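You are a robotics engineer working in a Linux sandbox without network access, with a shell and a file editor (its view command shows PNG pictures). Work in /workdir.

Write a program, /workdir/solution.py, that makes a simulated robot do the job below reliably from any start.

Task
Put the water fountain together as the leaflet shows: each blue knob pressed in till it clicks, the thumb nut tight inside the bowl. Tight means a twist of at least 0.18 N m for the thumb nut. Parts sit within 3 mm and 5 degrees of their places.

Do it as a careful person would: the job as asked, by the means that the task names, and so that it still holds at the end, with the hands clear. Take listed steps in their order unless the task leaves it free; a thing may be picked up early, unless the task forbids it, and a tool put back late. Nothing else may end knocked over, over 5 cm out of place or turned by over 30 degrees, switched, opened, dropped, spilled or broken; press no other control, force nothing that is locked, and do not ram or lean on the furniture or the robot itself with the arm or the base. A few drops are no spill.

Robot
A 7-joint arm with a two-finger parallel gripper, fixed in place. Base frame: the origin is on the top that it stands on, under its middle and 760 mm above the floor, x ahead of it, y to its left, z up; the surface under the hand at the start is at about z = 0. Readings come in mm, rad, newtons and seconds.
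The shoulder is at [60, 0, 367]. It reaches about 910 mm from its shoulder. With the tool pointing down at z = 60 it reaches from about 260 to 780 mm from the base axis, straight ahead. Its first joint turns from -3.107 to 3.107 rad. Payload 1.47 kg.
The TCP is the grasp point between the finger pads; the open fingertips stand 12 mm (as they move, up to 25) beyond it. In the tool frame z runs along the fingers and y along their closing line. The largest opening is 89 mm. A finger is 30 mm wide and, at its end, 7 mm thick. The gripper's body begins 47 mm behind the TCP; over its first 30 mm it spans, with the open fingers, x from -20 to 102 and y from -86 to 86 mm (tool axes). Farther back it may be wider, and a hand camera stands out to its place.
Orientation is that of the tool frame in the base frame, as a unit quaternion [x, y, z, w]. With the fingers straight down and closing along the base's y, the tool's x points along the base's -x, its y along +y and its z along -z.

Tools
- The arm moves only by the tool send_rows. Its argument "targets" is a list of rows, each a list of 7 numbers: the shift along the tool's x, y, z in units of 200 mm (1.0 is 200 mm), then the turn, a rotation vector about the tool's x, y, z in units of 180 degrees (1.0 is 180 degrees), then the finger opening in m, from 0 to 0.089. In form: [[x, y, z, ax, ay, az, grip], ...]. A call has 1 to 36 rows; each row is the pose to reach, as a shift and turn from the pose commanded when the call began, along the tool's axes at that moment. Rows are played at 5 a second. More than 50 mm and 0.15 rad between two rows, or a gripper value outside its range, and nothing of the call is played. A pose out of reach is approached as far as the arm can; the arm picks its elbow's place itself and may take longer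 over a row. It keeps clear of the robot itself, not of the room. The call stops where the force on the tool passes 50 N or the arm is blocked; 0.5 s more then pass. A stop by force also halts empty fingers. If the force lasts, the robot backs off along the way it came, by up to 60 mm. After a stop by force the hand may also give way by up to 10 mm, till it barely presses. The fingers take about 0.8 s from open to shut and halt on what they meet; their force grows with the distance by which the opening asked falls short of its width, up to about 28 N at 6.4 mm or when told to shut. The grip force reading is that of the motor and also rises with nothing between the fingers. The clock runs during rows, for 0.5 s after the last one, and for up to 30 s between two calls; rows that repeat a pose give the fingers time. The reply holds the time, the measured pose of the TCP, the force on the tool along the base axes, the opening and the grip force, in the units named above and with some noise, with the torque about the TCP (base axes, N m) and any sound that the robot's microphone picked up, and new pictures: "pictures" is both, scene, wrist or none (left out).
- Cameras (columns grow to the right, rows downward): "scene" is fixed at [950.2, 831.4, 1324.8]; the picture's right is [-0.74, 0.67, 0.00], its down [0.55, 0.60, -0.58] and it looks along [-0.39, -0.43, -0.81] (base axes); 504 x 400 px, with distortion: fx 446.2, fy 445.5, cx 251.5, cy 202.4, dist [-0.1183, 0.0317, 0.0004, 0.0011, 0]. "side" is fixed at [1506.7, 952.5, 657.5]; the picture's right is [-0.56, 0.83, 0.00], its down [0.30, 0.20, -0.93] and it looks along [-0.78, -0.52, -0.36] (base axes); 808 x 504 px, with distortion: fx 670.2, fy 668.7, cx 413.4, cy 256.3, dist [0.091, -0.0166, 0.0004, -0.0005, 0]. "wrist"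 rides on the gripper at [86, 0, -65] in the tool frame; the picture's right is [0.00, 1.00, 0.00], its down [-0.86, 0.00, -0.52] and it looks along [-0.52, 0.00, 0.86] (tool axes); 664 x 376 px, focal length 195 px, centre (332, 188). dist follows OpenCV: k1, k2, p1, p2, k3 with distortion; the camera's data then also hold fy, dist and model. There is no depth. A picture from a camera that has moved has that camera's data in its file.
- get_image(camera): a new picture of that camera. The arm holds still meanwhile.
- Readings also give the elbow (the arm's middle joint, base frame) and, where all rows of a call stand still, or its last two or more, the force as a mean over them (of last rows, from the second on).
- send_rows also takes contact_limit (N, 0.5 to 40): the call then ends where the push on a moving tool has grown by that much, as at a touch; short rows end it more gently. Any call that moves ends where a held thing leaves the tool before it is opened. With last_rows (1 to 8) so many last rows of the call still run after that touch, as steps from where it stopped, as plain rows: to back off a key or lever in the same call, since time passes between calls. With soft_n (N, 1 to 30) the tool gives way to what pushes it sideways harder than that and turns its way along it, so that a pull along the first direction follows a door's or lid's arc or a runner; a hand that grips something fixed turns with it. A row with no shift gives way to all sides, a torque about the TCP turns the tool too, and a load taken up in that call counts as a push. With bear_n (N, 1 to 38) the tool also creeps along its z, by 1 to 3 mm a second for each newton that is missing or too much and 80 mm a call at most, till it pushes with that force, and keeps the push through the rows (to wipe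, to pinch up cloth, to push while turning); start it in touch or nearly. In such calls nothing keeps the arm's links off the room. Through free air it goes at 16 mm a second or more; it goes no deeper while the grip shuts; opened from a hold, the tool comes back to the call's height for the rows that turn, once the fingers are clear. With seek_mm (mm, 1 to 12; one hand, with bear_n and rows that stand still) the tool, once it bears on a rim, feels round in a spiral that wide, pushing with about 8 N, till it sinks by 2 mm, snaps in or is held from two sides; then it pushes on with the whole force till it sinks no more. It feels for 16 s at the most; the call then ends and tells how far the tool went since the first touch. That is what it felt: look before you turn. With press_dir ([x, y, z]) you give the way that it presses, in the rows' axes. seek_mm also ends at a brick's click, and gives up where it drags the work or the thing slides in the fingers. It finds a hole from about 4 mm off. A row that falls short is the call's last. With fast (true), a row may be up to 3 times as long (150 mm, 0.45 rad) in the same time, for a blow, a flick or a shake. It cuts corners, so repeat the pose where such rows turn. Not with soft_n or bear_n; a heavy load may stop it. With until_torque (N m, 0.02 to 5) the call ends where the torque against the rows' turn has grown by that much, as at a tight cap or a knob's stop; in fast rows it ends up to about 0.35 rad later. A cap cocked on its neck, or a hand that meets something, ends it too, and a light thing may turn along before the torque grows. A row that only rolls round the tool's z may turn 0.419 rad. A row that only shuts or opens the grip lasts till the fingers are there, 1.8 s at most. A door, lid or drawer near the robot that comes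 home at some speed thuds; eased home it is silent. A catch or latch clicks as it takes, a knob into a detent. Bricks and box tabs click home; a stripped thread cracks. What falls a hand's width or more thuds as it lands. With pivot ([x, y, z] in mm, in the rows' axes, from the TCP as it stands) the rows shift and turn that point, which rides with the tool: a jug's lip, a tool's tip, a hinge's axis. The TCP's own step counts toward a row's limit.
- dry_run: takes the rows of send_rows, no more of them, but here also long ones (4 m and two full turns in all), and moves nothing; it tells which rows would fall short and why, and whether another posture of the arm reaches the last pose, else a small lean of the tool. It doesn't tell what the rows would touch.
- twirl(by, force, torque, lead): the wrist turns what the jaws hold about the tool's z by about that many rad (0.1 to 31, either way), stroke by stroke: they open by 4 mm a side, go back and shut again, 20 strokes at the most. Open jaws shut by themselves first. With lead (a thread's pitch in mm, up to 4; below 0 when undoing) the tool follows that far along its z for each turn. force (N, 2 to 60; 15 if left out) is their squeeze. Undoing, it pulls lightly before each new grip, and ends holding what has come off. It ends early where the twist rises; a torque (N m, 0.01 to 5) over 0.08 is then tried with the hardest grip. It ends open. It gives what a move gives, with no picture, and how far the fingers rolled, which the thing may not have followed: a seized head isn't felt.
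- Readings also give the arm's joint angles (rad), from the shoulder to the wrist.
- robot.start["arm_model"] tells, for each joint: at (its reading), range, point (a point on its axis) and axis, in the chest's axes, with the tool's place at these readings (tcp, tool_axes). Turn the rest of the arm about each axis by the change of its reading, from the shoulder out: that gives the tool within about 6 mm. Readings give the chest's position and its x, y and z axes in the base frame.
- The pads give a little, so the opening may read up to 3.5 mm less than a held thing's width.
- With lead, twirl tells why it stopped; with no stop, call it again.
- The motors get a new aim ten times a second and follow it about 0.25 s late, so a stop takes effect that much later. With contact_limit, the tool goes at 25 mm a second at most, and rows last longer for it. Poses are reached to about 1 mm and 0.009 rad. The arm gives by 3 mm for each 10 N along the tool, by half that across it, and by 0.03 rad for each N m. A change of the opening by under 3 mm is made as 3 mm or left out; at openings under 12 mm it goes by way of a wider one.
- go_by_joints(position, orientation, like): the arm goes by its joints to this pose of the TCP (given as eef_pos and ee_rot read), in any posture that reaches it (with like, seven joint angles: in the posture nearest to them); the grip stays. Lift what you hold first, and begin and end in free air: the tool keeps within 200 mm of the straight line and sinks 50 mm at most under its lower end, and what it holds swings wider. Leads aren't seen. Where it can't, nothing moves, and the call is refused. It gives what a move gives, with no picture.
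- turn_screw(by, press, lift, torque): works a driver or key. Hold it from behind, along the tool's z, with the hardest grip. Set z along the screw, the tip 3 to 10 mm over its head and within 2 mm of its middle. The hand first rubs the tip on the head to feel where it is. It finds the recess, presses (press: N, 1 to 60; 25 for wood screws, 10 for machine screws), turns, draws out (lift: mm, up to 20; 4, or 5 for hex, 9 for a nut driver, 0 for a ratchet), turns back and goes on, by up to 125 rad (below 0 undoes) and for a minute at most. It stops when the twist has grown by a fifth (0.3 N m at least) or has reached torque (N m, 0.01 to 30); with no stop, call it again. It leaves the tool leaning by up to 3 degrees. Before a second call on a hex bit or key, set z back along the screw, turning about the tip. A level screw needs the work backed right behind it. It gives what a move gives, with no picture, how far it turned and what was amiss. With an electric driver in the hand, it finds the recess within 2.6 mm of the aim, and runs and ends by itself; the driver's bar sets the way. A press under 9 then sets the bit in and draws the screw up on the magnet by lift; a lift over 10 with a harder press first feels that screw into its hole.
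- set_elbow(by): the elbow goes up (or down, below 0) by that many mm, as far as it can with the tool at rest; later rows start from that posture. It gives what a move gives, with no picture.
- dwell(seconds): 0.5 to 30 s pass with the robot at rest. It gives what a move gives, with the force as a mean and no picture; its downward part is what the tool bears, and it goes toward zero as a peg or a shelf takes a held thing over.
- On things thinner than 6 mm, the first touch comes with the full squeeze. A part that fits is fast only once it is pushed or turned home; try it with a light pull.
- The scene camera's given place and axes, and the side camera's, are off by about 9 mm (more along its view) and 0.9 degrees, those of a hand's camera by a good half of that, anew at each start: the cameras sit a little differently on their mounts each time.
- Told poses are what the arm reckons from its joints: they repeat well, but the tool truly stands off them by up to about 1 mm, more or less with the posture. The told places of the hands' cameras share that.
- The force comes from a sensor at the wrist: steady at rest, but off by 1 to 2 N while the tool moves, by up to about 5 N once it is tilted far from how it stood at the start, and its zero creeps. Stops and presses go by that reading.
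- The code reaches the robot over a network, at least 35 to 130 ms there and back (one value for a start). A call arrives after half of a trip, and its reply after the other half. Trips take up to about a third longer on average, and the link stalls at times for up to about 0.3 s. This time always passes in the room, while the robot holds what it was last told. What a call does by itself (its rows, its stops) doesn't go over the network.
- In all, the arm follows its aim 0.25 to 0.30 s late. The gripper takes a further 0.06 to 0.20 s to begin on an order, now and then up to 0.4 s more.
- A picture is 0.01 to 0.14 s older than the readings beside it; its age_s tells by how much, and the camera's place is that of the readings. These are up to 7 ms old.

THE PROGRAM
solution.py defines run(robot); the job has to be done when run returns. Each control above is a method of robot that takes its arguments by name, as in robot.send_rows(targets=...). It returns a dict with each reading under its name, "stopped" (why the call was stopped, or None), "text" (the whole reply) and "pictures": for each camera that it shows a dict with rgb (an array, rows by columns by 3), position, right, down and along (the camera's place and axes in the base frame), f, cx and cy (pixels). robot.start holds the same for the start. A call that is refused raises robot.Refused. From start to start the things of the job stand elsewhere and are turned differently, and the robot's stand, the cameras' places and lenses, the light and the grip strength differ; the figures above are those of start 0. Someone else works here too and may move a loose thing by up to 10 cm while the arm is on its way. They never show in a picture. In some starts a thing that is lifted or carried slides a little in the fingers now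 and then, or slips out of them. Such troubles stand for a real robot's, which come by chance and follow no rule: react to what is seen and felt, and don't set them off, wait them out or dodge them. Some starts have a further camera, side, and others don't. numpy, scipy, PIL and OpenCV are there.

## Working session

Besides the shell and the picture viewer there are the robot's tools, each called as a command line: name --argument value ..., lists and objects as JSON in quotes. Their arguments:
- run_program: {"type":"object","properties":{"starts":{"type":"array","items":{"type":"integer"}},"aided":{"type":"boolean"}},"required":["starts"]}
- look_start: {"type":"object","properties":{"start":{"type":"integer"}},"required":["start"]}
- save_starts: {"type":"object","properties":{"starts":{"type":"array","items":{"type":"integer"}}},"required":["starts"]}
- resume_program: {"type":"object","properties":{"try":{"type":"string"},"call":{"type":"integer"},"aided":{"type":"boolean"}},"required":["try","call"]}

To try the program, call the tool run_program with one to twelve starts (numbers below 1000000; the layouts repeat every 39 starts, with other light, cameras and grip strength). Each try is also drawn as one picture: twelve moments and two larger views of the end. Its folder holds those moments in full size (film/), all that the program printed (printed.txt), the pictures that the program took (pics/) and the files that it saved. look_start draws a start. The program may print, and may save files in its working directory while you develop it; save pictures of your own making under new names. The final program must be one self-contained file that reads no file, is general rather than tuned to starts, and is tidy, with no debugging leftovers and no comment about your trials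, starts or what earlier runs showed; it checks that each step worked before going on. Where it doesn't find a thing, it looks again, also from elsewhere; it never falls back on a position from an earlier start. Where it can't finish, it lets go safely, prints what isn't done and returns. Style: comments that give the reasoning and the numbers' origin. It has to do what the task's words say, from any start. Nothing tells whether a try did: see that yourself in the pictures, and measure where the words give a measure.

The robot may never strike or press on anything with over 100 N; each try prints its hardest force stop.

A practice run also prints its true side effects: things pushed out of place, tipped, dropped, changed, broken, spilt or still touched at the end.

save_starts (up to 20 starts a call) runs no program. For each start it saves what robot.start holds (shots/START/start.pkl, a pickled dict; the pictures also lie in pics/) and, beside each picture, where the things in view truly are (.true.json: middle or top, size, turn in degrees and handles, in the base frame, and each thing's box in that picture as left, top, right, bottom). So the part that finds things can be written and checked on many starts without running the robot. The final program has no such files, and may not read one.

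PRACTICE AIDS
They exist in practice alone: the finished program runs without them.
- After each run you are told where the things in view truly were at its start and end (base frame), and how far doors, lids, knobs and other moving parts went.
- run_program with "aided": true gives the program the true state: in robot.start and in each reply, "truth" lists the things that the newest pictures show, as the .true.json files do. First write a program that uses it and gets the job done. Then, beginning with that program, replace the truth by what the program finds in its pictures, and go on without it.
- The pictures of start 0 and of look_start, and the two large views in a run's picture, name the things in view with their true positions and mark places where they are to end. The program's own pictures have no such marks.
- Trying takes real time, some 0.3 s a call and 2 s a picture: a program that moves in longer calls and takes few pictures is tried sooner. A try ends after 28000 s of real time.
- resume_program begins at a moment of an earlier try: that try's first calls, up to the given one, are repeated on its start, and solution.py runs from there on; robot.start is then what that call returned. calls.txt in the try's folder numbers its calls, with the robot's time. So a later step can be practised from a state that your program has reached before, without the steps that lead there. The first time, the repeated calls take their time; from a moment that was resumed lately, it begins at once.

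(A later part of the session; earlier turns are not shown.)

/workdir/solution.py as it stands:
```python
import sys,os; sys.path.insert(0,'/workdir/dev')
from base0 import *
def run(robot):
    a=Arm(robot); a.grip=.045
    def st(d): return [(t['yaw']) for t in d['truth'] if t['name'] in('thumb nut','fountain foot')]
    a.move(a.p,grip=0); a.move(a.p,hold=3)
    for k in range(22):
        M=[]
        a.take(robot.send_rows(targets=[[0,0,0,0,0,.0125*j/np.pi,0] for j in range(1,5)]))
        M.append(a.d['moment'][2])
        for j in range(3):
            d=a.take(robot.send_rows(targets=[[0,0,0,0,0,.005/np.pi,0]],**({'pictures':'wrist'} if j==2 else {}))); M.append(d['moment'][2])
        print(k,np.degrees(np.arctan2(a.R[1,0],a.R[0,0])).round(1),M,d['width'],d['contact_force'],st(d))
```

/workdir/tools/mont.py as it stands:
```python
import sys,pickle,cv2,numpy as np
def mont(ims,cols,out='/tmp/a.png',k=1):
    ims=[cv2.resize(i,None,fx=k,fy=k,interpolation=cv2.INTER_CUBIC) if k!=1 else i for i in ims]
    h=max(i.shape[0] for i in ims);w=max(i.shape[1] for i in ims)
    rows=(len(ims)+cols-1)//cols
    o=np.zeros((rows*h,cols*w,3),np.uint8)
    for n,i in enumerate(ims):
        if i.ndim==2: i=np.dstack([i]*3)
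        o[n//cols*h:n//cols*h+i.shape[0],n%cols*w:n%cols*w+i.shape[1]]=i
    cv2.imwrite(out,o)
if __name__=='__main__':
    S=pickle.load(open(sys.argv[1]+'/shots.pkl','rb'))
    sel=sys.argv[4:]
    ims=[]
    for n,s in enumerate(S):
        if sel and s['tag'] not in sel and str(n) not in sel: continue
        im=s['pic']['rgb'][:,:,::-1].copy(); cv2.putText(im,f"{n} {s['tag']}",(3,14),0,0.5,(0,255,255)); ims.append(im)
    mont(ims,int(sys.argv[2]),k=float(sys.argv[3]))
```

View /tmp/a.png

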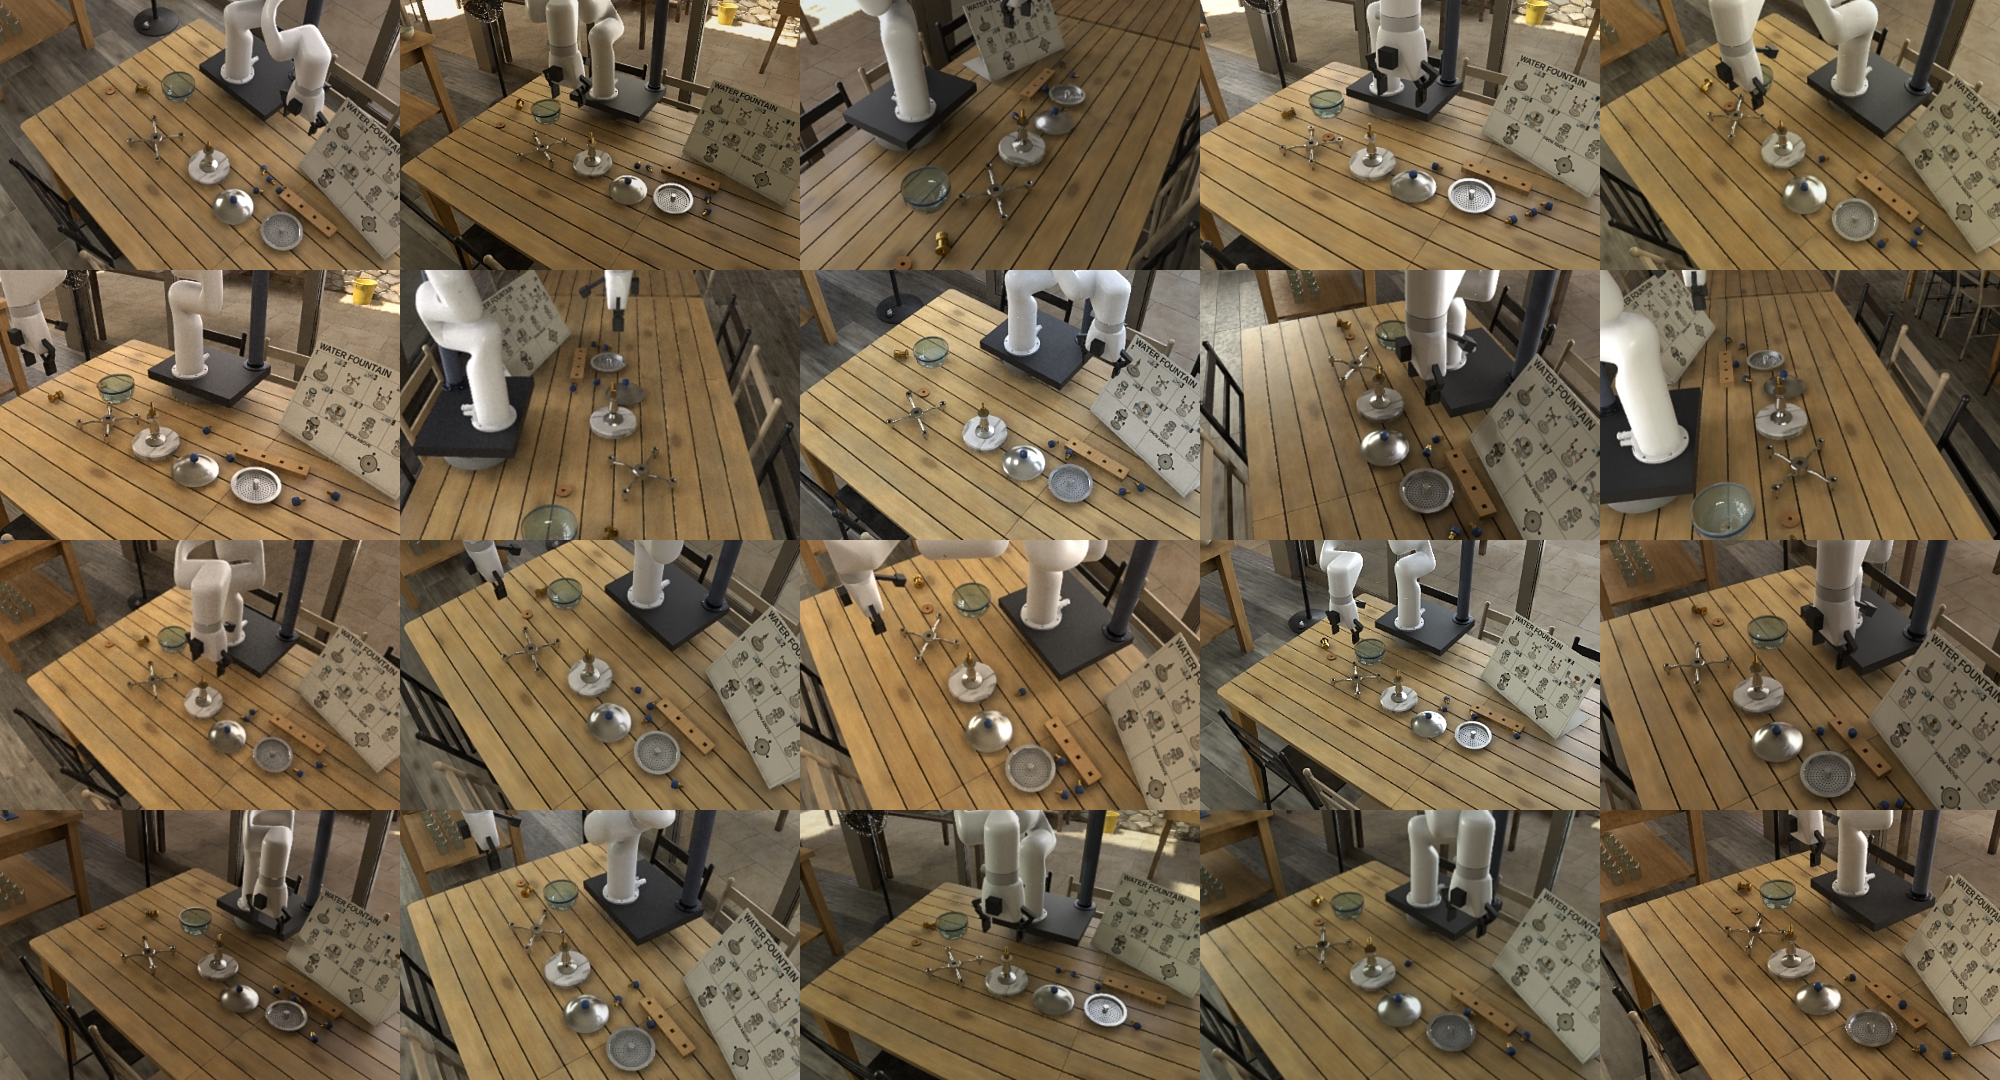

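```bash
mkdir -p /workdir/src && cd /workdir && cat > src/0_head.py <<'E'
"""Puts the water fountain together in the leaflet's order.

Lengths are in mm and angles in degrees, but for the joints (rad). A pose is a 4x4 matrix in
the base frame, where the table top is z = 0. A part's own frame has its origin in the middle
of its underside and z up, as the part sits in the finished fountain.
"""
import itertools

import cv2
import numpy as np
from scipy.spatial.transform import Rotation


class Trouble(Exception):
    """A step did not work out; the text says how."""


# ---------------------------------------------------------------------------------- poses

UP = np.array([0.0, 0.0, 1.0])


def shift(*xyz):
    pose = np.eye(4)
    pose[:3, 3] = np.hstack(xyz)
    return pose


def turn(axis, degrees):
    pose = np.eye(4)
    pose[:3, :3] = Rotation.from_euler(axis, degrees, degrees=True).as_matrix()
    return pose


def inverse(pose):
    return np.linalg.inv(pose)


def carry(pose, points):
    """Points given in the frame of a pose (or of each of many), in the outer frame."""
    return points @ np.swapaxes(pose[..., :3, :3], -1, -2) + pose[..., None, :3, 3]


def unit(vectors):
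    return vectors / np.maximum(np.linalg.norm(vectors, axis=-1, keepdims=True), 1e-9)


def bearing(vector):
    return np.degrees(np.arctan2(vector[1], vector[0]))


def apart(a, b):
    return np.linalg.norm(a[:3, 3] - b[:3, 3])


def pointing_down(place, yaw, tilt=0.0):
    """A tool pose with the camera's side towards yaw and the fingers leaning that way by tilt."""
    return shift(place) @ turn("z", yaw) @ turn("x", 180) @ turn("y", tilt)

E
cat > src/1_shapes.py <<'E'

# --------------------------------------------------------------------------------- shapes

# Cylinders (radius, bottom, top) that enclose each round part, measured from pictures of it.
ROUND = {
    "foot": [(72, 0, 21), (34, 21, 34), (19, 34, 115), (10, 115, 136), (4.5, 136, 160)],
    "cross": [(20, 16, 38)],
    "knob": [(4.5, 0, 12), (7.5, 12, 16), (11.3, 16, 34)],
    "washer": [(21, 0, 8)],
    "bowl": [(50, 0, 15), (64, 15, 75)],
    "nut": [(17, 0, 4), (9.5, 4, 29), (14.5, 29, 49)],
    "sieve": [(66, 0, 16), (8, 16, 32)],
    "lid": [(66, 0, 14), (56, 14, 28), (38, 28, 42), (11.5, 42, 65)],
}
SOCKET_REACH = 92.0                     # from the cross's middle to each of its sockets
SOCKETS = [turn("z", 90 * k) @ shift(SOCKET_REACH, 0, 0) for k in range(4)]
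HOLDER_SIZE = np.array([210.0, 44.0, 20.0])
LEAFLET_WIDTH, LEAFLET_LENGTH, LEAFLET_LEAN = 420.0, 295.0, 25.0
SHOULDER = np.array([60.0, 0.0])        # the first joint's axis
WIDE_OPEN = 89.0


def cylinder(pose, radius, bottom, top):
    return inverse(pose @ shift(0, 0, (bottom + top) / 2)), np.array([radius, (top - bottom) / 2])


def box(pose, low, high):
    low, high = np.array(low, float), np.array(high, float)
    return inverse(pose @ shift((low + high) / 2)), (high - low) / 2


# The robot's own plate, pedestal, column and pole.
STAND = [box(np.eye(4), (-150, -130, 60), (138, 222, 102)),
         cylinder(shift(SHOULDER, 0), 80, 0, 430),
         cylinder(shift(-115, 165, 0), 30, 0, 1100)]


def solids(kind, pose):
    """The boxes and cylinders that enclose a thing."""
    if kind == "holder":
        return [box(pose, HOLDER_SIZE * [-.5, -.5, 0], HOLDER_SIZE * [.5, .5, 1])]
    if kind == "leaflet":               # its frame: middle of the lower edge, y to the back
        board = pose @ turn("x", -LEAFLET_LEAN)
        return [box(board, (-LEAFLET_WIDTH / 2, -5, -30), (LEAFLET_WIDTH / 2, 90, LEAFLET_LENGTH))]
    found = [cylinder(pose, *size) for size in ROUND[kind]]
    if kind == "cross":
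        for socket in SOCKETS:
            found += [cylinder(pose @ socket, 10.5, 16, 38), cylinder(pose @ socket, 5, 0, 16),
                      box(pose @ socket, (-SOCKET_REACH, -4.5, 14), (0, 4.5, 36))]
    return found


def skin(kind):
    """Balls (x, y, z, radius) over a part's surface, to test its clearance while it is held."""
    around = np.radians(np.arange(0, 360, 22.5))
    balls = [(radius * np.cos(a), radius * np.sin(a), z, 0)
             for radius, bottom, top in ROUND[kind] for z in (bottom, top) for a in around]
    if kind == "cross":
        for socket in SOCKETS:
            x, y = socket[:2, 3]
            balls += [(x * part, y * part, 26, 10) for part in (.4, .6, .8, 1)] + [(x, y, 5, 5)]
    return np.array(balls)


def fingertip(opening):
    """How far the fingertips stand beyond the TCP: they swing on links 55 long (12 to 25)."""
    return np.sqrt(55.0 ** 2 - (opening / 2 - 9) ** 2) - 30


def hand(opening):
    """Balls (x, y, z, radius) that make up the hand, in the tool frame."""
    tip, balls = fingertip(opening), []
    # A finger is 30 wide; its thickness grows with the distance from its end.
    for back, thick in ((0, 7), (6, 7), (12, 11), (18, 11), (25, 11), (32, 11), (38, 11),
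                        (46, 20), (54, 28), (61, 35), (73, 39), (85, 42)):
        across = np.linspace(-15, 15, 6 if back < 40 else 3)
        balls += [(x, side * (opening / 2 + y), tip - back, 0)
                  for x in across for side in (-1, 1) for y in (0, thick)]
    balls += [(0, y, -67, 21) for y in (-32, -16, 0, 16, 32)]                  # body
    balls += [(0, y, z, 38) for y in (-16, 16) for z in (-105, -135)]
    balls += [(90, y, -74, 24) for y in (-6, 6)]                               # camera
    balls += [(70, 0, -100, 18), (50, 0, -120, 18), (-45, 0, -85, 24), (-45, 0, -107, 24)]
    balls += [(0, 0, z, 47) for z in (-170, -205, -240, -270)]                 # wrist
    return np.array(balls, float)


def gaps(points, radii, obstacles, table=True):
    """For each set of balls (n, k, 3), its least distance from the obstacles and the table."""
    least = (points[..., 2] - radii).min(-1) if table else np.full(len(points), np.inf)
    low = points.min(1) - radii.max() - 60
    high = points.max(1) + radii.max() + 60
    for into, half in obstacles:
        middle, reach = -into[:3, :3].T @ into[:3, 3], np.linalg.norm(half)
        near = np.flatnonzero(((low < middle + reach) & (high > middle - reach)).all(1))
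        local = carry(into, points[near])
        if len(half) == 2:
            local = np.stack([np.hypot(local[..., 0], local[..., 1]), local[..., 2]], -1)
        out = np.abs(local) - half
        distance = np.linalg.norm(np.maximum(out, 0), axis=-1) + np.minimum(out.max(-1), 0)
        least[near] = np.minimum(least[near], (distance - radii).min(-1))
    return least


def clearance(poses, balls, obstacles, table=True):
    """The least gap at each tool pose, for balls that ride with the tool."""
    return gaps(carry(np.array(poses), balls[:, :3]), balls[:, 3], obstacles, table)

E
cat > src/2_arm.py <<'E'

# ------------------------------------------------------------------------------------ arm

class Kinematics:
    """The arm's model from robot.start, for many postures at once."""

    def __init__(self, start):
        model, chest = start["arm_model"], np.array(start["chest position"])
        self.rest = np.array(model["at"])
        self.low, self.high = np.array(model["range"]).T
        self.points = np.array(model["point"]) + chest
        self.axes = unit(np.array(model["axis"]))
        self.crosses = np.array([np.cross(np.eye(3), axis) for axis in self.axes])
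        self.tool = shift(np.array(model["tcp"]) + chest)
        self.tool[:3, :3] = Rotation.from_matrix(np.array(model["tool_axes"]).T).as_matrix()

    def forward(self, joints):
        """Tool poses, and the points and axes of the joints."""
        angles = (np.atleast_2d(joints) - self.rest)[:, :, None, None]
        link, points, axes = np.tile(np.eye(4), (len(angles), 1, 1)), [], []
        for i, (point, axis, cross) in enumerate(zip(self.points, self.axes, self.crosses)):
            points.append(link[:, :3, :3] @ point + link[:, :3, 3])
            axes.append(link[:, :3, :3] @ axis)
            link[:, :3, :3] = link[:, :3, :3] @ (np.eye(3) + np.sin(angles[:, i]) * cross
                                                 + (1 - np.cos(angles[:, i])) * (cross @ cross))
            link[:, :3, 3] = points[-1] - link[:, :3, :3] @ point
        return link @ self.tool, np.stack(points, 1), np.stack(axes, 1)

    def solve(self, goals, joints, steps=30, pull=0.0):
        """Damped least squares from the given joints; pull draws the elbow up on the way.

        Returns the joints and whether they reach the goal within their ranges.
        """
        joints = np.array(np.atleast_2d(joints), float)
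        for step in range(steps):
            poses, points, axes = self.forward(joints)
            # 300 mm, the length of a link, count as much as 1 rad.
            miss = np.hstack([(goals[:, :3, 3] - poses[:, :3, 3]) / 300, Rotation.from_matrix(
                goals[:, :3, :3] @ poses[:, :3, :3].transpose(0, 2, 1)).as_rotvec()])
            across = np.concatenate([np.cross(axes, poses[:, None, :3, 3] - points) / 300, axes], 2)
            jacobian = across.transpose(0, 2, 1)
            wish = np.zeros_like(joints)
            if step < steps - 6:
                wish[:, 2] = -pull * joints[:, 2]
            rest = miss[..., None] - jacobian @ wish[..., None]
            change = (across @ np.linalg.solve(jacobian @ across + 2e-4 * np.eye(6), rest))[..., 0]
            change += wish
            joints += change / np.maximum(1, np.abs(change).max(1, keepdims=True) / 0.4)
            joints[:, ::2] = (joints[:, ::2] + np.pi) % (2 * np.pi) - np.pi
            joints[:, 1::2] = np.clip(joints[:, 1::2], self.low[1::2], self.high[1::2])
        inside = ((joints > self.low + 0.05) & (joints < self.high - 0.05)).all(1)
        return joints, inside & (np.linalg.norm(miss, axis=1) < 0.003)

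    def postures(self, goals):
        """For each goal the easiest posture, elbow up, and its cost (inf: out of reach)."""
        goals = np.repeat(np.array(goals), 3, 0)
        joints = np.tile([0, 0, 0, 2.2, 0, 1.0, 0], (len(goals), 1))
        wrists = goals[:, :3, 3] - 250 * goals[:, :3, 2]
        joints[:, 0] = np.arctan2(wrists[:, 1] - SHOULDER[1], wrists[:, 0] - SHOULDER[0])
        joints[:, 4] = np.tile([-1.3, 0, 1.3], len(goals) // 3)
        joints, reached = self.solve(goals, joints, 36, pull=0.3)
        # Rows need room to either side of every joint, and a wrist that is not stretched out.
        room = np.minimum(joints - self.low, self.high - joints)
        cost = (joints ** 2 @ [0.02, 0, 1, 0, 0.15, 0, 0.06]
                + 15 * (np.maximum(0.45 - room, 0) ** 2).sum(1)
                + 2 * np.maximum(0.4 - joints[:, 5], 0) + 3 * np.maximum(1.1 - joints[:, 3], 0))
        cost = np.where(reached, cost, np.inf).reshape(-1, 3)
        return joints.reshape(-1, 3, 7)[np.arange(len(cost)), cost.argmin(1)], cost.min(1)

    def link_gaps(self, joints, obstacles):
        """The least gap of the elbow and the forearm at each posture."""
        points = self.forward(joints)[1]
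        along = np.linspace(0, 1, 6)[:, None]
        line = points[:, 3:4] * (1 - along) + points[:, 5:6] * along
        return gaps(line, np.array([85.0, 85, 80, 70, 65, 60]), obstacles)


class Arm:
    """Moves the tool and keeps the newest readings."""

    def __init__(self, robot):
        self.robot, self.model = robot, Kinematics(robot.start)
        self.read(robot.start)
        self.grip = self.width

    def read(self, reply):
        self.reply, self.stopped = reply, reply["stopped"]
        self.pose = shift(reply["eef_pos"])
        self.pose[:3, :3] = Rotation.from_quat(reply["ee_rot"]).as_matrix()
        self.joints, self.width = np.array(reply["joint angles"]), reply["width"]
        self.force = np.array(reply.get("mean force", reply["contact_force"]))

    def send(self, steps, **options):
        """Plays rows, given as poses relative to the tool."""
        rows = [[*(step[:3, 3] / 200), *(Rotation.from_matrix(step[:3, :3]).as_rotvec() / np.pi),
                 self.grip / 1000] for step in steps]
        self.read(self.robot.send_rows(targets=np.array(rows).tolist(), **options))

    def line(self, goal, speed=150.0, **options):
        """Goes straight to a pose (speed in mm/s); False if something stopped the tool."""
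        while True:
            step = inverse(self.pose) @ goal
            spin = Rotation.from_matrix(step[:3, :3]).as_rotvec()
            # Rows are played at 5 a second, and may turn by 0.15 rad each.
            count = int(max(np.linalg.norm(step[:3, 3]) * 5 / speed, np.linalg.norm(spin) / 0.12)) + 1
            steps = [shift(step[:3, 3] * k / count) for k in range(1, min(count, 36) + 1)]
            for k, row in enumerate(steps, 1):
                row[:3, :3] = Rotation.from_rotvec(spin * k / count).as_matrix()
            self.send(steps, **options)
            if self.stopped or count <= 36:
                return not self.stopped

    def settle(self, goal):
        """Takes out what a move fell short by, as under a load."""
        for _ in range(2):
            if apart(self.pose, goal) > 0.3:
                self.line(goal)

    def rest(self, **options):
        self.send([np.eye(4)] * 3, **options)

    def jaws(self, opening):
        self.grip = min(opening, WIDE_OPEN)
        self.send([np.eye(4)] * 2)

    def route(self, goal, balls, obstacles):
        """Postures for a way up, across and down to the goal, as low as is clear."""
        last, cost = self.model.postures([goal])
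        if not np.isfinite(cost[0]):
            raise Trouble("a place is out of the arm's reach")
        ends = np.array([self.pose, goal])
        # Pass things at 25 mm, but for the ends, which may lie nearer to something.
        end_gaps = np.minimum(clearance(ends, balls, obstacles) - 1, 25)
        best = None
        for height in np.arange(min(ends[:, 2, 3]), 480, 30):
            tops = ends.copy()
            tops[:, 2, 3] = np.maximum(tops[:, 2, 3], height)
            corners, reached = self.model.solve(tops, [self.joints, last[0]], 14)
            if not reached.all():
                continue
            parts = np.linspace(0, 1, 25)[:, None]
            across = corners[0] * (1 - parts) + corners[1] * parts
            poses = self.model.forward(across)[0]
            from_ends = np.linalg.norm(poses[:, None, :3, 3] - ends[:, :3, 3], axis=2)
            needed = np.minimum((end_gaps + 0.3 * from_ends).min(1), 25)
            spare = min((clearance(poses, balls, obstacles) - needed).min(),
                        self.model.link_gaps(across, obstacles).min())
            if best is None or spare > best[0] + 1:
                best = spare, tops, corners
            if spare >= 0:
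                break
        if best is None or best[0] < -15:
            raise Trouble("the arm has no clear way")
        return best[1:]

    def travel(self, goal, balls, obstacles):
        """Goes to a pose in free air, in an easy posture; False if something stopped the arm."""
        tops, corners = self.route(goal, balls, obstacles)
        if apart(self.pose, tops[0]) > 3 and not self.line(tops[0]):
            return False
        # Short legs keep the robot's own way by the joints close to the one that was checked.
        legs = int(np.abs(corners[1] - corners[0]).max() / 0.9) + 1
        for leg in range(1, legs + 1):
            joints = corners[0] + (corners[1] - corners[0]) * leg / legs
            pose = tops[1] if leg == legs else self.model.forward(joints)[0][0]
            try:
                self.read(self.robot.go_by_joints(
                    position=pose[:3, 3].tolist(), like=joints.tolist(),
                    orientation=Rotation.from_matrix(pose[:3, :3]).as_quat().tolist()))
            except self.robot.Refused:
                self.line(pose)
            if self.stopped:
                return False
        if apart(self.pose, goal) > 3 and not self.line(goal):
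            return False
        return apart(self.pose, goal) < 6

E
cat > dev/log.py <<'E'
"""Logging wrapper (development only): keeps every call and reply, pictures as PNG bytes."""
import pickle, cv2, numpy as np, sys
def pack(d):
    d=dict(d); P={}
    for c,p in (d.get('pictures') or {}).items():
        if c!='wrist': continue
        p=dict(p); p['png']=cv2.imencode('.png',p.pop('rgb'))[1].tobytes(); P[c]=p
    d['pictures']=P; return d
def unpack(d):
    d=dict(d); d['pictures']={c:{**p,'rgb':cv2.imdecode(np.frombuffer(p['png'],np.uint8),1)} for c,p in d.get('pictures',{}).items()}; return d
class Logged:
    def __init__(s,robot):
        s._r=robot; s.start=robot.start; s.Refused=robot.Refused; s.tag=''; s.n=0
        s._f=open('log.pkl','wb'); s._put('start',{},robot.start)
    def _put(s,name,kw,d):
        fr=sys._getframe(2); st=[]
        while fr and fr.f_code.co_name!='run': st.append(fr.f_code.co_name); fr=fr.f_back
        pickle.dump(dict(n=s.n,name=name,kw=kw,tag=s.tag,stack=st[::-1],reply=pack(d) if isinstance(d,dict) else d),s._f); s._f.flush()
    def __getattr__(s,name):
        def call(**kw):
            try: d=getattr(s._r,name)(**kw)
            except s._r.Refused as e:
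                print('REFUSED',name,str(e)[:200]); s._put(name,kw,str(e)); raise
            s.n+=1; s._put(name,kw,d); s.last=d; return d
        return call
def load(run):
    out=[]
    with open(run+'/log.pkl','rb') as f:
        while True:
            try: out.append(pickle.load(f))
            except EOFError: return out
E
cat > tools/build.py <<'E'
"""build.py [final|dev|exp FILE]: joins src/*.py into dev/sol.py, and writes solution.py"""
import sys,glob
src=''.join(open(f).read() for f in sorted(glob.glob('/workdir/src/[0-9]_*.py'))).rstrip('\n')+'\n'
open('/workdir/dev/sol.py','w').write(src)
mode=sys.argv[1] if len(sys.argv)>1 else None
if mode=='final': open('/workdir/solution.py','w').write(src)
elif mode=='dev':
    open('/workdir/solution.py','w').write(src+'''
import sys; sys.path.insert(0,'/workdir/dev')
from log import Logged
_run=run
def run(robot): _run(Logged(robot))
''')
elif mode=='exp': open('/workdir/solution.py','w').write(src+"\nimport sys; sys.path.insert(0,'/workdir/dev')\nfrom log import Logged\n"+open(sys.argv[2]).read())
E
cat > dev/exp_survey.py <<'E'
CAM=np.array([86.2,0,-64.6])
def from_cam(c,yaw,tilt):
    return pointing_down(c,yaw,tilt)@shift(-CAM)
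def run(robot):
    robot=Logged(robot); arm=Arm(robot); arm.grip=89
    T={}
    def shot(tag,goal,obs):
        robot.tag=tag
        try: ok=arm.travel(goal,hand(89),obs)
        except Trouble as e: print(tag,e); return
        if not ok: print(tag,'stopped',arm.stopped,apart(arm.pose,goal))
        arm.send([np.eye(4)],pictures='wrist')
        for t in arm.reply['truth']:
            L=T.setdefault(t['name'],[])
            if not any(np.linalg.norm(np.subtract(u['centre'],t['centre']))<5 for u in L): L.append(t)
    blind=STAND+[box(np.eye(4),(-100,-700,0),(800,800,190)),box(np.eye(4),(-100,230,0),(180,900,240))]
    rng=np.random.default_rng()
    V=[((360,500,430),0,12),((400,230,430),0,15),((400,-40,430),0,15),((370,-330,430),0,12)]
    if arm.pose[1,3]<100: V=V[::-1]
    for c,y,t in V: shot('survey',from_cam(c,y,t),blind)
    f=np.array(T['fountain foot'][0]['centre'][:2])+rng.normal(0,2,2)
    obs=STAND+solids('foot',shift(f,0))+[box(np.eye(4),(100,-700,0),(800,800,78)),box(np.eye(4),(-100,230,0),(110,900,270))]
    az=bearing(f-SHOULDER)
    shot('foot',pointing_down(np.r_[f,200],az-90),obs)
    shot('foot',from_cam(np.r_[f,270],az-45,15),obs)
    shot('foot',pointing_down(np.r_[f,200],az),obs)
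    shot('foot',from_cam(np.r_[f,270],az+45,15),obs)
    shot('foot',pointing_down(np.r_[f,200],az+90),obs)
    shot('foot',pointing_down(np.r_[f,195],az,40),obs)
    for y in(-80,0,80): shot('table',from_cam((620,f[1],200),y,15),obs)
    L=[(n,t) for n in T for t in T[n] if n not in('fountain foot','leaflet','knob holder')]
    L.sort(key=lambda x:x[1]['centre'][1])
    for n,t in L:
        c=np.array(t['centre'][:2])+rng.normal(0,2,2); a=bearing(c-SHOULDER)
        h={'tap cross':215,'glass bowl':235,'ice sieve':200,'domed lid':215}.get(n,200)
        C=[from_cam(np.r_[c,h],a+d,15) for d in(0,30,-30,60,-60,90,-90,120,-120)]
        g=clearance(C,hand(89),obs); q,cost=arm.model.postures(C)
        sc=np.minimum(g,15)-3*cost
        shot(n,C[int(sc.argmax())],obs)
    print('t',arm.reply['t'])
E
python tools/build.py exp dev/exp_survey.py; cat > /tmp/t.py <<'E'
import sys,pickle,time; sys.path.insert(0,'/workdir/dev')
from sol import *
np.set_printoptions(precision=2,suppress=True,linewidth=200)
class R:pass
CAM=np.array([86.2,0,-64.6])
def from_cam(c,yaw,tilt):
    return pointing_down(c,yaw,tilt)@shift(-CAM)
blind=STAND+[box(np.eye(4),(-100,-700,0),(800,800,190)),box(np.eye(4),(-100,230,0),(180,900,240))]
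for s in range(39):
    r=R(); r.start=pickle.load(open(f'/workdir/shots/{s}/start.pkl','rb')); a=Arm(r)
    V=[((360,500,430),0,12),((400,230,430),0,15),((400,-40,430),0,15),((370,-330,430),0,12)]
    if a.pose[1,3]<100: V=V[::-1]
    t=time.time()
    try:
        tops,c=a.route(from_cam(*V[0]),hand(89),blind)
        q=c[0]+np.linspace(0,1,30)[:,None]*(c[1]-c[0]); P=a.model.forward(q)[0]
        print(s,tops[:,2,3],c[1],P[:,2,3].min().round(),clearance(P,hand(89),blind).min().round(),a.model.link_gaps(q,blind).min().round(),round(time.time()-t,2))
    except Trouble as e: print(s,e)
E
python /tmp/t.py
```

```text
0 [278.   348.89] [ 1.22  0.2   0.    1.76 -0.22  1.12  1.31] 278.0 26.0 102.0 0.02
1 [337.1  348.89] [-1.02 -0.31 -0.01  2.32  0.21  1.02 -1.13] 337.0 135.0 58.0 0.02
2 [327.8  348.89] [ 1.21  0.2   0.    1.76 -0.22  1.12  1.3 ] 328.0 126.0 107.0 0.02
3 [358.7  348.89] [-1.02 -0.3  -0.01  2.32  0.21  1.02 -1.13] 349.0 144.0 64.0 0.02
4 [336.3  348.89] [ 1.21  0.2   0.    1.76 -0.22  1.12  1.31] 336.0 106.0 107.0 0.02
5 [417.2 417.2] [-1.03 -0.33 -0.01  2.16  0.19  1.22 -1.09] 248.0 26.0 81.0 0.05
6 [347.8  348.89] [ 1.21  0.2   0.    1.76 -0.22  1.12  1.31] 348.0 135.0 107.0 0.02
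7 [326.2  348.89] [ 1.22  0.2   0.    1.76 -0.22  1.12  1.31] 326.0 124.0 107.0 0.02
8 [431.9 431.9] [-1.03 -0.34 -0.01  2.11  0.19  1.26 -1.09] 259.0 33.0 80.0 0.05
9 [298.   348.89] [-1.02 -0.31 -0.01  2.32  0.21  1.02 -1.13] 298.0 96.0 62.0 0.02
10 [274.4  348.89] [-1.02 -0.3  -0.01  2.32  0.21  1.02 -1.13] 274.0 72.0 89.0 0.02
11 [293.7  348.89] [-1.02 -0.3  -0.01  2.32  0.21  1.02 -1.13] 294.0 92.0 77.0 0.02
12 [326.1  348.89] [ 1.21  0.2   0.    1.76 -0.22  1.12  1.31] 326.0 124.0 107.0 0.02
13 [332.1  348.89] [-1.02 -0.3  -0.01  2.32  0.21  1.02 -1.13] 332.0 130.0 89.0 0.02
14 [278.6  348.89] [ 1.22  0.2   0.    1.76 -0.22  1.12  1.31] 279.0 27.0 96.0 0.02
15 [308.1  348.89] [-1.02 -0.31 -0.01  2.32  0.21  1.02 -1.13] 308.0 106.0 89.0 0.02
16 [287.9  348.89] [ 1.22  0.2   0.    1.76 -0.22  1.12  1.31] 288.0 69.0 101.0 0.02
17 [270.9  348.89] [ 1.21  0.2   0.    1.76 -0.22  1.12  1.31] 271.0 69.0 107.0 0.02
18 [310.1  348.89] [ 1.21  0.2   0.    1.76 -0.22  1.12  1.31] 310.0 58.0 102.0 0.02
19 [308.2  348.89] [-1.02 -0.31 -0.01  2.32  0.21  1.02 -1.13] 308.0 106.0 89.0 0.02
20 [304.2  348.89] [ 1.21  0.2   0.    1.76 -0.22  1.12  1.3 ] 304.0 102.0 102.0 0.02
21 [298.8  348.89] [-1.02 -0.3  -0.01  2.32  0.21  1.02 -1.13] 299.0 97.0 59.0 0.02
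22 [269.4  348.89] [-1.02 -0.31 -0.01  2.32  0.21  1.02 -1.13] 269.0 67.0 89.0 0.02
23 [325.4  348.89] [-1.02 -0.31 -0.01  2.32  0.21  1.02 -1.13] 325.0 123.0 60.0 0.02
24 [379.4 379.4] [-1.03 -0.32 -0.01  2.25  0.2   1.11 -1.11] 260.0 44.0 84.0 0.05
25 [262.6  348.89] [-1.02 -0.3  -0.01  2.32  0.21  1.02 -1.13] 263.0 61.0 89.0 0.02
26 [284.2  348.89] [-1.02 -0.31 -0.01  2.32  0.21  1.02 -1.13] 284.0 82.0 78.0 0.02
27 [261.5  348.89] [ 1.21  0.2   0.    1.76 -0.22  1.12  1.3 ] 262.0 9.0 95.0 0.02
28 [273.1  348.89] [ 1.21  0.2   0.    1.76 -0.22  1.12  1.31] 273.0 71.0 98.0 0.02
29 [343.4  348.89] [-1.02 -0.31 -0.01  2.33  0.21  1.02 -1.13] 343.0 141.0 59.0 0.02
30 [267.9  348.89] [ 1.21  0.2   0.    1.76 -0.22  1.12  1.3 ] 268.0 66.0 99.0 0.02
31 [313.5  348.89] [-1.02 -0.3  -0.01  2.32  0.21  1.02 -1.13] 313.0 111.0 61.0 0.02
32 [352.6  348.89] [-1.02 -0.3  -0.01  2.32  0.21  1.02 -1.13] 349.0 144.0 58.0 0.02
33 [308.2  348.89] [-1.02 -0.3  -0.01  2.32  0.21  1.02 -1.13] 308.0 106.0 89.0 0.02
34 [299.5  348.89] [-1.02 -0.31 -0.01  2.32  0.21  1.02 -1.13] 300.0 97.0 75.0 0.02
35 [351.   348.89] [ 1.22  0.2   0.    1.76 -0.22  1.12  1.31] 349.0 135.0 107.0 0.02
36 [268.7  348.89] [ 1.22  0.2   0.    1.76 -0.22  1.12  1.31] 269.0 55.0 101.0 0.02
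37 [312.4  348.89] [-1.02 -0.3  -0.01  2.32  0.21  1.02 -1.13] 312.0 110.0 58.0 0.02
38 [357.2  348.89] [ 1.22  0.2   0.    1.76 -0.22  1.12  1.31] 349.0 123.0 107.0 0.02
```

run_program --starts '[44,47,66]' --aided true

```text
start 44: the program ran to its end; ended at 119 s after 93 calls; force stops 0; side effects: none; picture: runs/010_start44/film.png
truly, at the start (base frame, mm): fountain foot middle [372.0, 200.0, 80.0], turned 89.0 degrees; tap cross middle [498.0, -14.0, 19.0], turned 161.0 degrees; cork washer middle [278.0, -168.0, 4.0], turned 103.0 degrees; glass bowl middle [265.0, -39.0, 38.0], turned 120.0 degrees; ice sieve middle [385.0, 525.0, 16.0], turned 90.0 degrees; domed lid middle [395.0, 367.0, 33.0], turned 95.0 degrees; tap knob middle [284.0, 383.0, 12.0], turned 81.0 degrees; tap knob middle [287.0, 317.0, 12.0], turned 106.0 degrees; tap knob middle [260.0, 568.0, 25.0], turned 90.0 degrees; tap knob middle [295.0, 667.0, 12.0], turned -44.0 degrees; thumb nut middle [256.0, -256.0, 16.0], turned -26.0 degrees
truly, at the end (base frame, mm): fountain foot middle [372.0, 200.0, 80.0], turned 89.0 degrees; tap cross middle [498.0, -14.0, 19.0], turned 161.0 degrees; cork washer middle [278.0, -168.0, 4.0], turned 103.0 degrees; glass bowl middle [265.0, -39.0, 38.0], turned 120.0 degrees; ice sieve middle [385.0, 525.0, 16.0], turned 90.0 degrees; domed lid middle [395.0, 367.0, 33.0], turned 95.0 degrees; tap knob middle [284.0, 383.0, 12.0], turned 81.0 degrees; tap knob middle [287.0, 317.0, 12.0], turned 106.0 degrees; tap knob middle [260.0, 568.0, 25.0], turned 90.0 degrees; tap knob middle [295.0, 667.0, 12.0], turned -44.0 degrees; thumb nut middle [256.0, -256.0, 16.0], turned -26.0 degrees; knob holder middle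 [260.0, 540.0, 10.0], turned -180.0 degrees; leaflet middle [90.0, 533.0, 133.0], turned 79.0 degrees
t 119.0

start 47: the program ran to its end; ended at 119 s after 96 calls; force stops 0; side effects: none; picture: runs/010_start47/film.png
truly, at the start (base frame, mm): fountain foot middle [369.0, -2.0, 80.0], turned 86.0 degrees; tap cross middle [399.0, -213.0, 19.0], turned 133.0 degrees; cork washer middle [378.0, -289.0, 4.0], turned 125.0 degrees; glass bowl middle [245.0, -290.0, 38.0], turned 89.0 degrees; ice sieve middle [385.0, 325.0, 16.0], turned 90.0 degrees; domed lid middle [430.0, 162.0, 33.0], turned 90.0 degrees; tap knob middle [297.0, 115.0, 12.0], turned 144.0 degrees; tap knob middle [275.0, 476.0, 12.0], turned 177.0 degrees; tap knob middle [317.0, 494.0, 12.0], turned 120.0 degrees; tap knob middle [379.0, 426.0, 12.0], turned 172.0 degrees; thumb nut middle [386.0, -430.0, 16.0], turned 114.0 degrees; knob holder middle [260.0, 340.0, 10.0], turned 180.0 degrees; leaflet middle [56.0, 468.0, 133.0], turned 71.0 degrees
truly, at the end (base frame, mm): fountain foot middle [369.0, -2.0, 80.0], turned 86.0 degrees; tap cross middle [399.0, -213.0, 19.0], turned 133.0 degrees; cork washer middle [378.0, -289.0, 4.0], turned 125.0 degrees; glass bowl middle [245.0, -290.0, 38.0], turned 89.0 degrees; ice sieve middle [385.0, 325.0, 16.0], turned 90.0 degrees; domed lid middle [430.0, 162.0, 33.0], turned 90.0 degrees; tap knob middle [297.0, 115.0, 12.0], turned 144.0 degrees; tap knob middle [275.0, 476.0, 12.0], turned 177.0 degrees; tap knob middle [317.0, 494.0, 12.0], turned 120.0 degrees; tap knob middle [379.0, 426.0, 12.0], turned 172.0 degrees; thumb nut middle [386.0, -430.0, 16.0], turned 114.0 degrees; knob holder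 middle [260.0, 340.0, 10.0], turned 180.0 degrees; leaflet middle [56.0, 468.0, 133.0], turned 71.0 degrees
foot a place is out of the arm's reach
t 118.8

start 66: the program ran to its end; ended at 131 s after 96 calls; force stops 0; side effects: none; picture: runs/010_start66/film.png
truly, at the start (base frame, mm): fountain foot middle [391.0, 198.0, 80.0], turned 92.0 degrees; tap cross middle [448.0, -44.0, 19.0], turned 133.0 degrees; cork washer middle [267.0, -312.0, 4.0], turned -135.0 degrees; glass bowl middle [245.0, -130.0, 38.0], turned 90.0 degrees; ice sieve middle [381.0, 543.0, 16.0], turned 90.0 degrees; domed lid middle [414.0, 361.0, 33.0], turned 90.0 degrees; tap knob middle [302.0, 376.0, 12.0], turned 108.0 degrees; tap knob middle [355.0, 657.0, 12.0], turned 32.0 degrees; tap knob middle [249.0, 393.0, 12.0], turned 114.0 degrees; tap knob middle [291.0, 676.0, 12.0], turned 11.0 degrees; thumb nut middle [379.0, -244.0, 16.0], turned 78.0 degrees; knob holder middle [260.0, 540.0, 10.0], turned 180.0 degrees; leaflet middle [67.0, 565.0, 133.0], turned 76.0 degrees
truly, at the end (base frame, mm): fountain foot middle [391.0, 198.0, 80.0], turned 92.0 degrees; tap cross middle [448.0, -44.0, 19.0], turned 133.0 degrees; cork washer middle [267.0, -312.0, 4.0], turned -135.0 degrees; glass bowl middle [245.0, -130.0, 38.0], turned 90.0 degrees; ice sieve middle [381.0, 543.0, 16.0], turned 90.0 degrees; domed lid middle [414.0, 361.0, 33.0], turned 90.0 degrees; tap knob middle [302.0, 376.0, 12.0], turned 108.0 degrees; tap knob middle [355.0, 657.0, 12.0], turned 32.0 degrees; tap knob middle [249.0, 393.0, 12.0], turned 114.0 degrees; tap knob middle [291.0, 676.0, 12.0], turned 11.0 degrees; thumb nut middle [379.0, -244.0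, 16.0], turned 78.0 degrees; knob holder middle [260.0, 540.0, 10.0], turned 180.0 degrees; leaflet middle [67.0, 565.0, 133.0], turned 76.0 degrees
t 131.2
```

```bash
cd /workdir; cat > tools/data.py <<'E'
import sys,glob,cv2,numpy as np
sys.path[:0]=['/workdir/dev','/workdir/tools']
from log import load,unpack
from mont import mont
np.set_printoptions(precision=2,suppress=True,linewidth=220)
def shots(run):
    out=[]
    for e in load(run):
        if isinstance(e['reply'],dict) and e['reply'].get('pictures') and e['name']!='start':
            e['reply']=unpack(e['reply']); out.append(e)
    return out
def label(im,t):
    im=np.ascontiguousarray(im); cv2.putText(im,str(t),(3,14),0,0.5,(0,255,255)); return im
if __name__=='__main__':
    S=shots(sys.argv[1]); sel=[int(v) for v in sys.argv[4:]] or range(len(S))
    mont([label(S[i]['reply']['pictures']['wrist']['rgb'][:,:,::-1],f"{i} #{S[i]['n']} {S[i]['tag'] or '.'.join(S[i]['stack'][1:4])}") for i in sel],int(sys.argv[2]),k=float(sys.argv[3]))
E
python tools/data.py runs/010_start47 4 0.75
```

```text
(no output)
```

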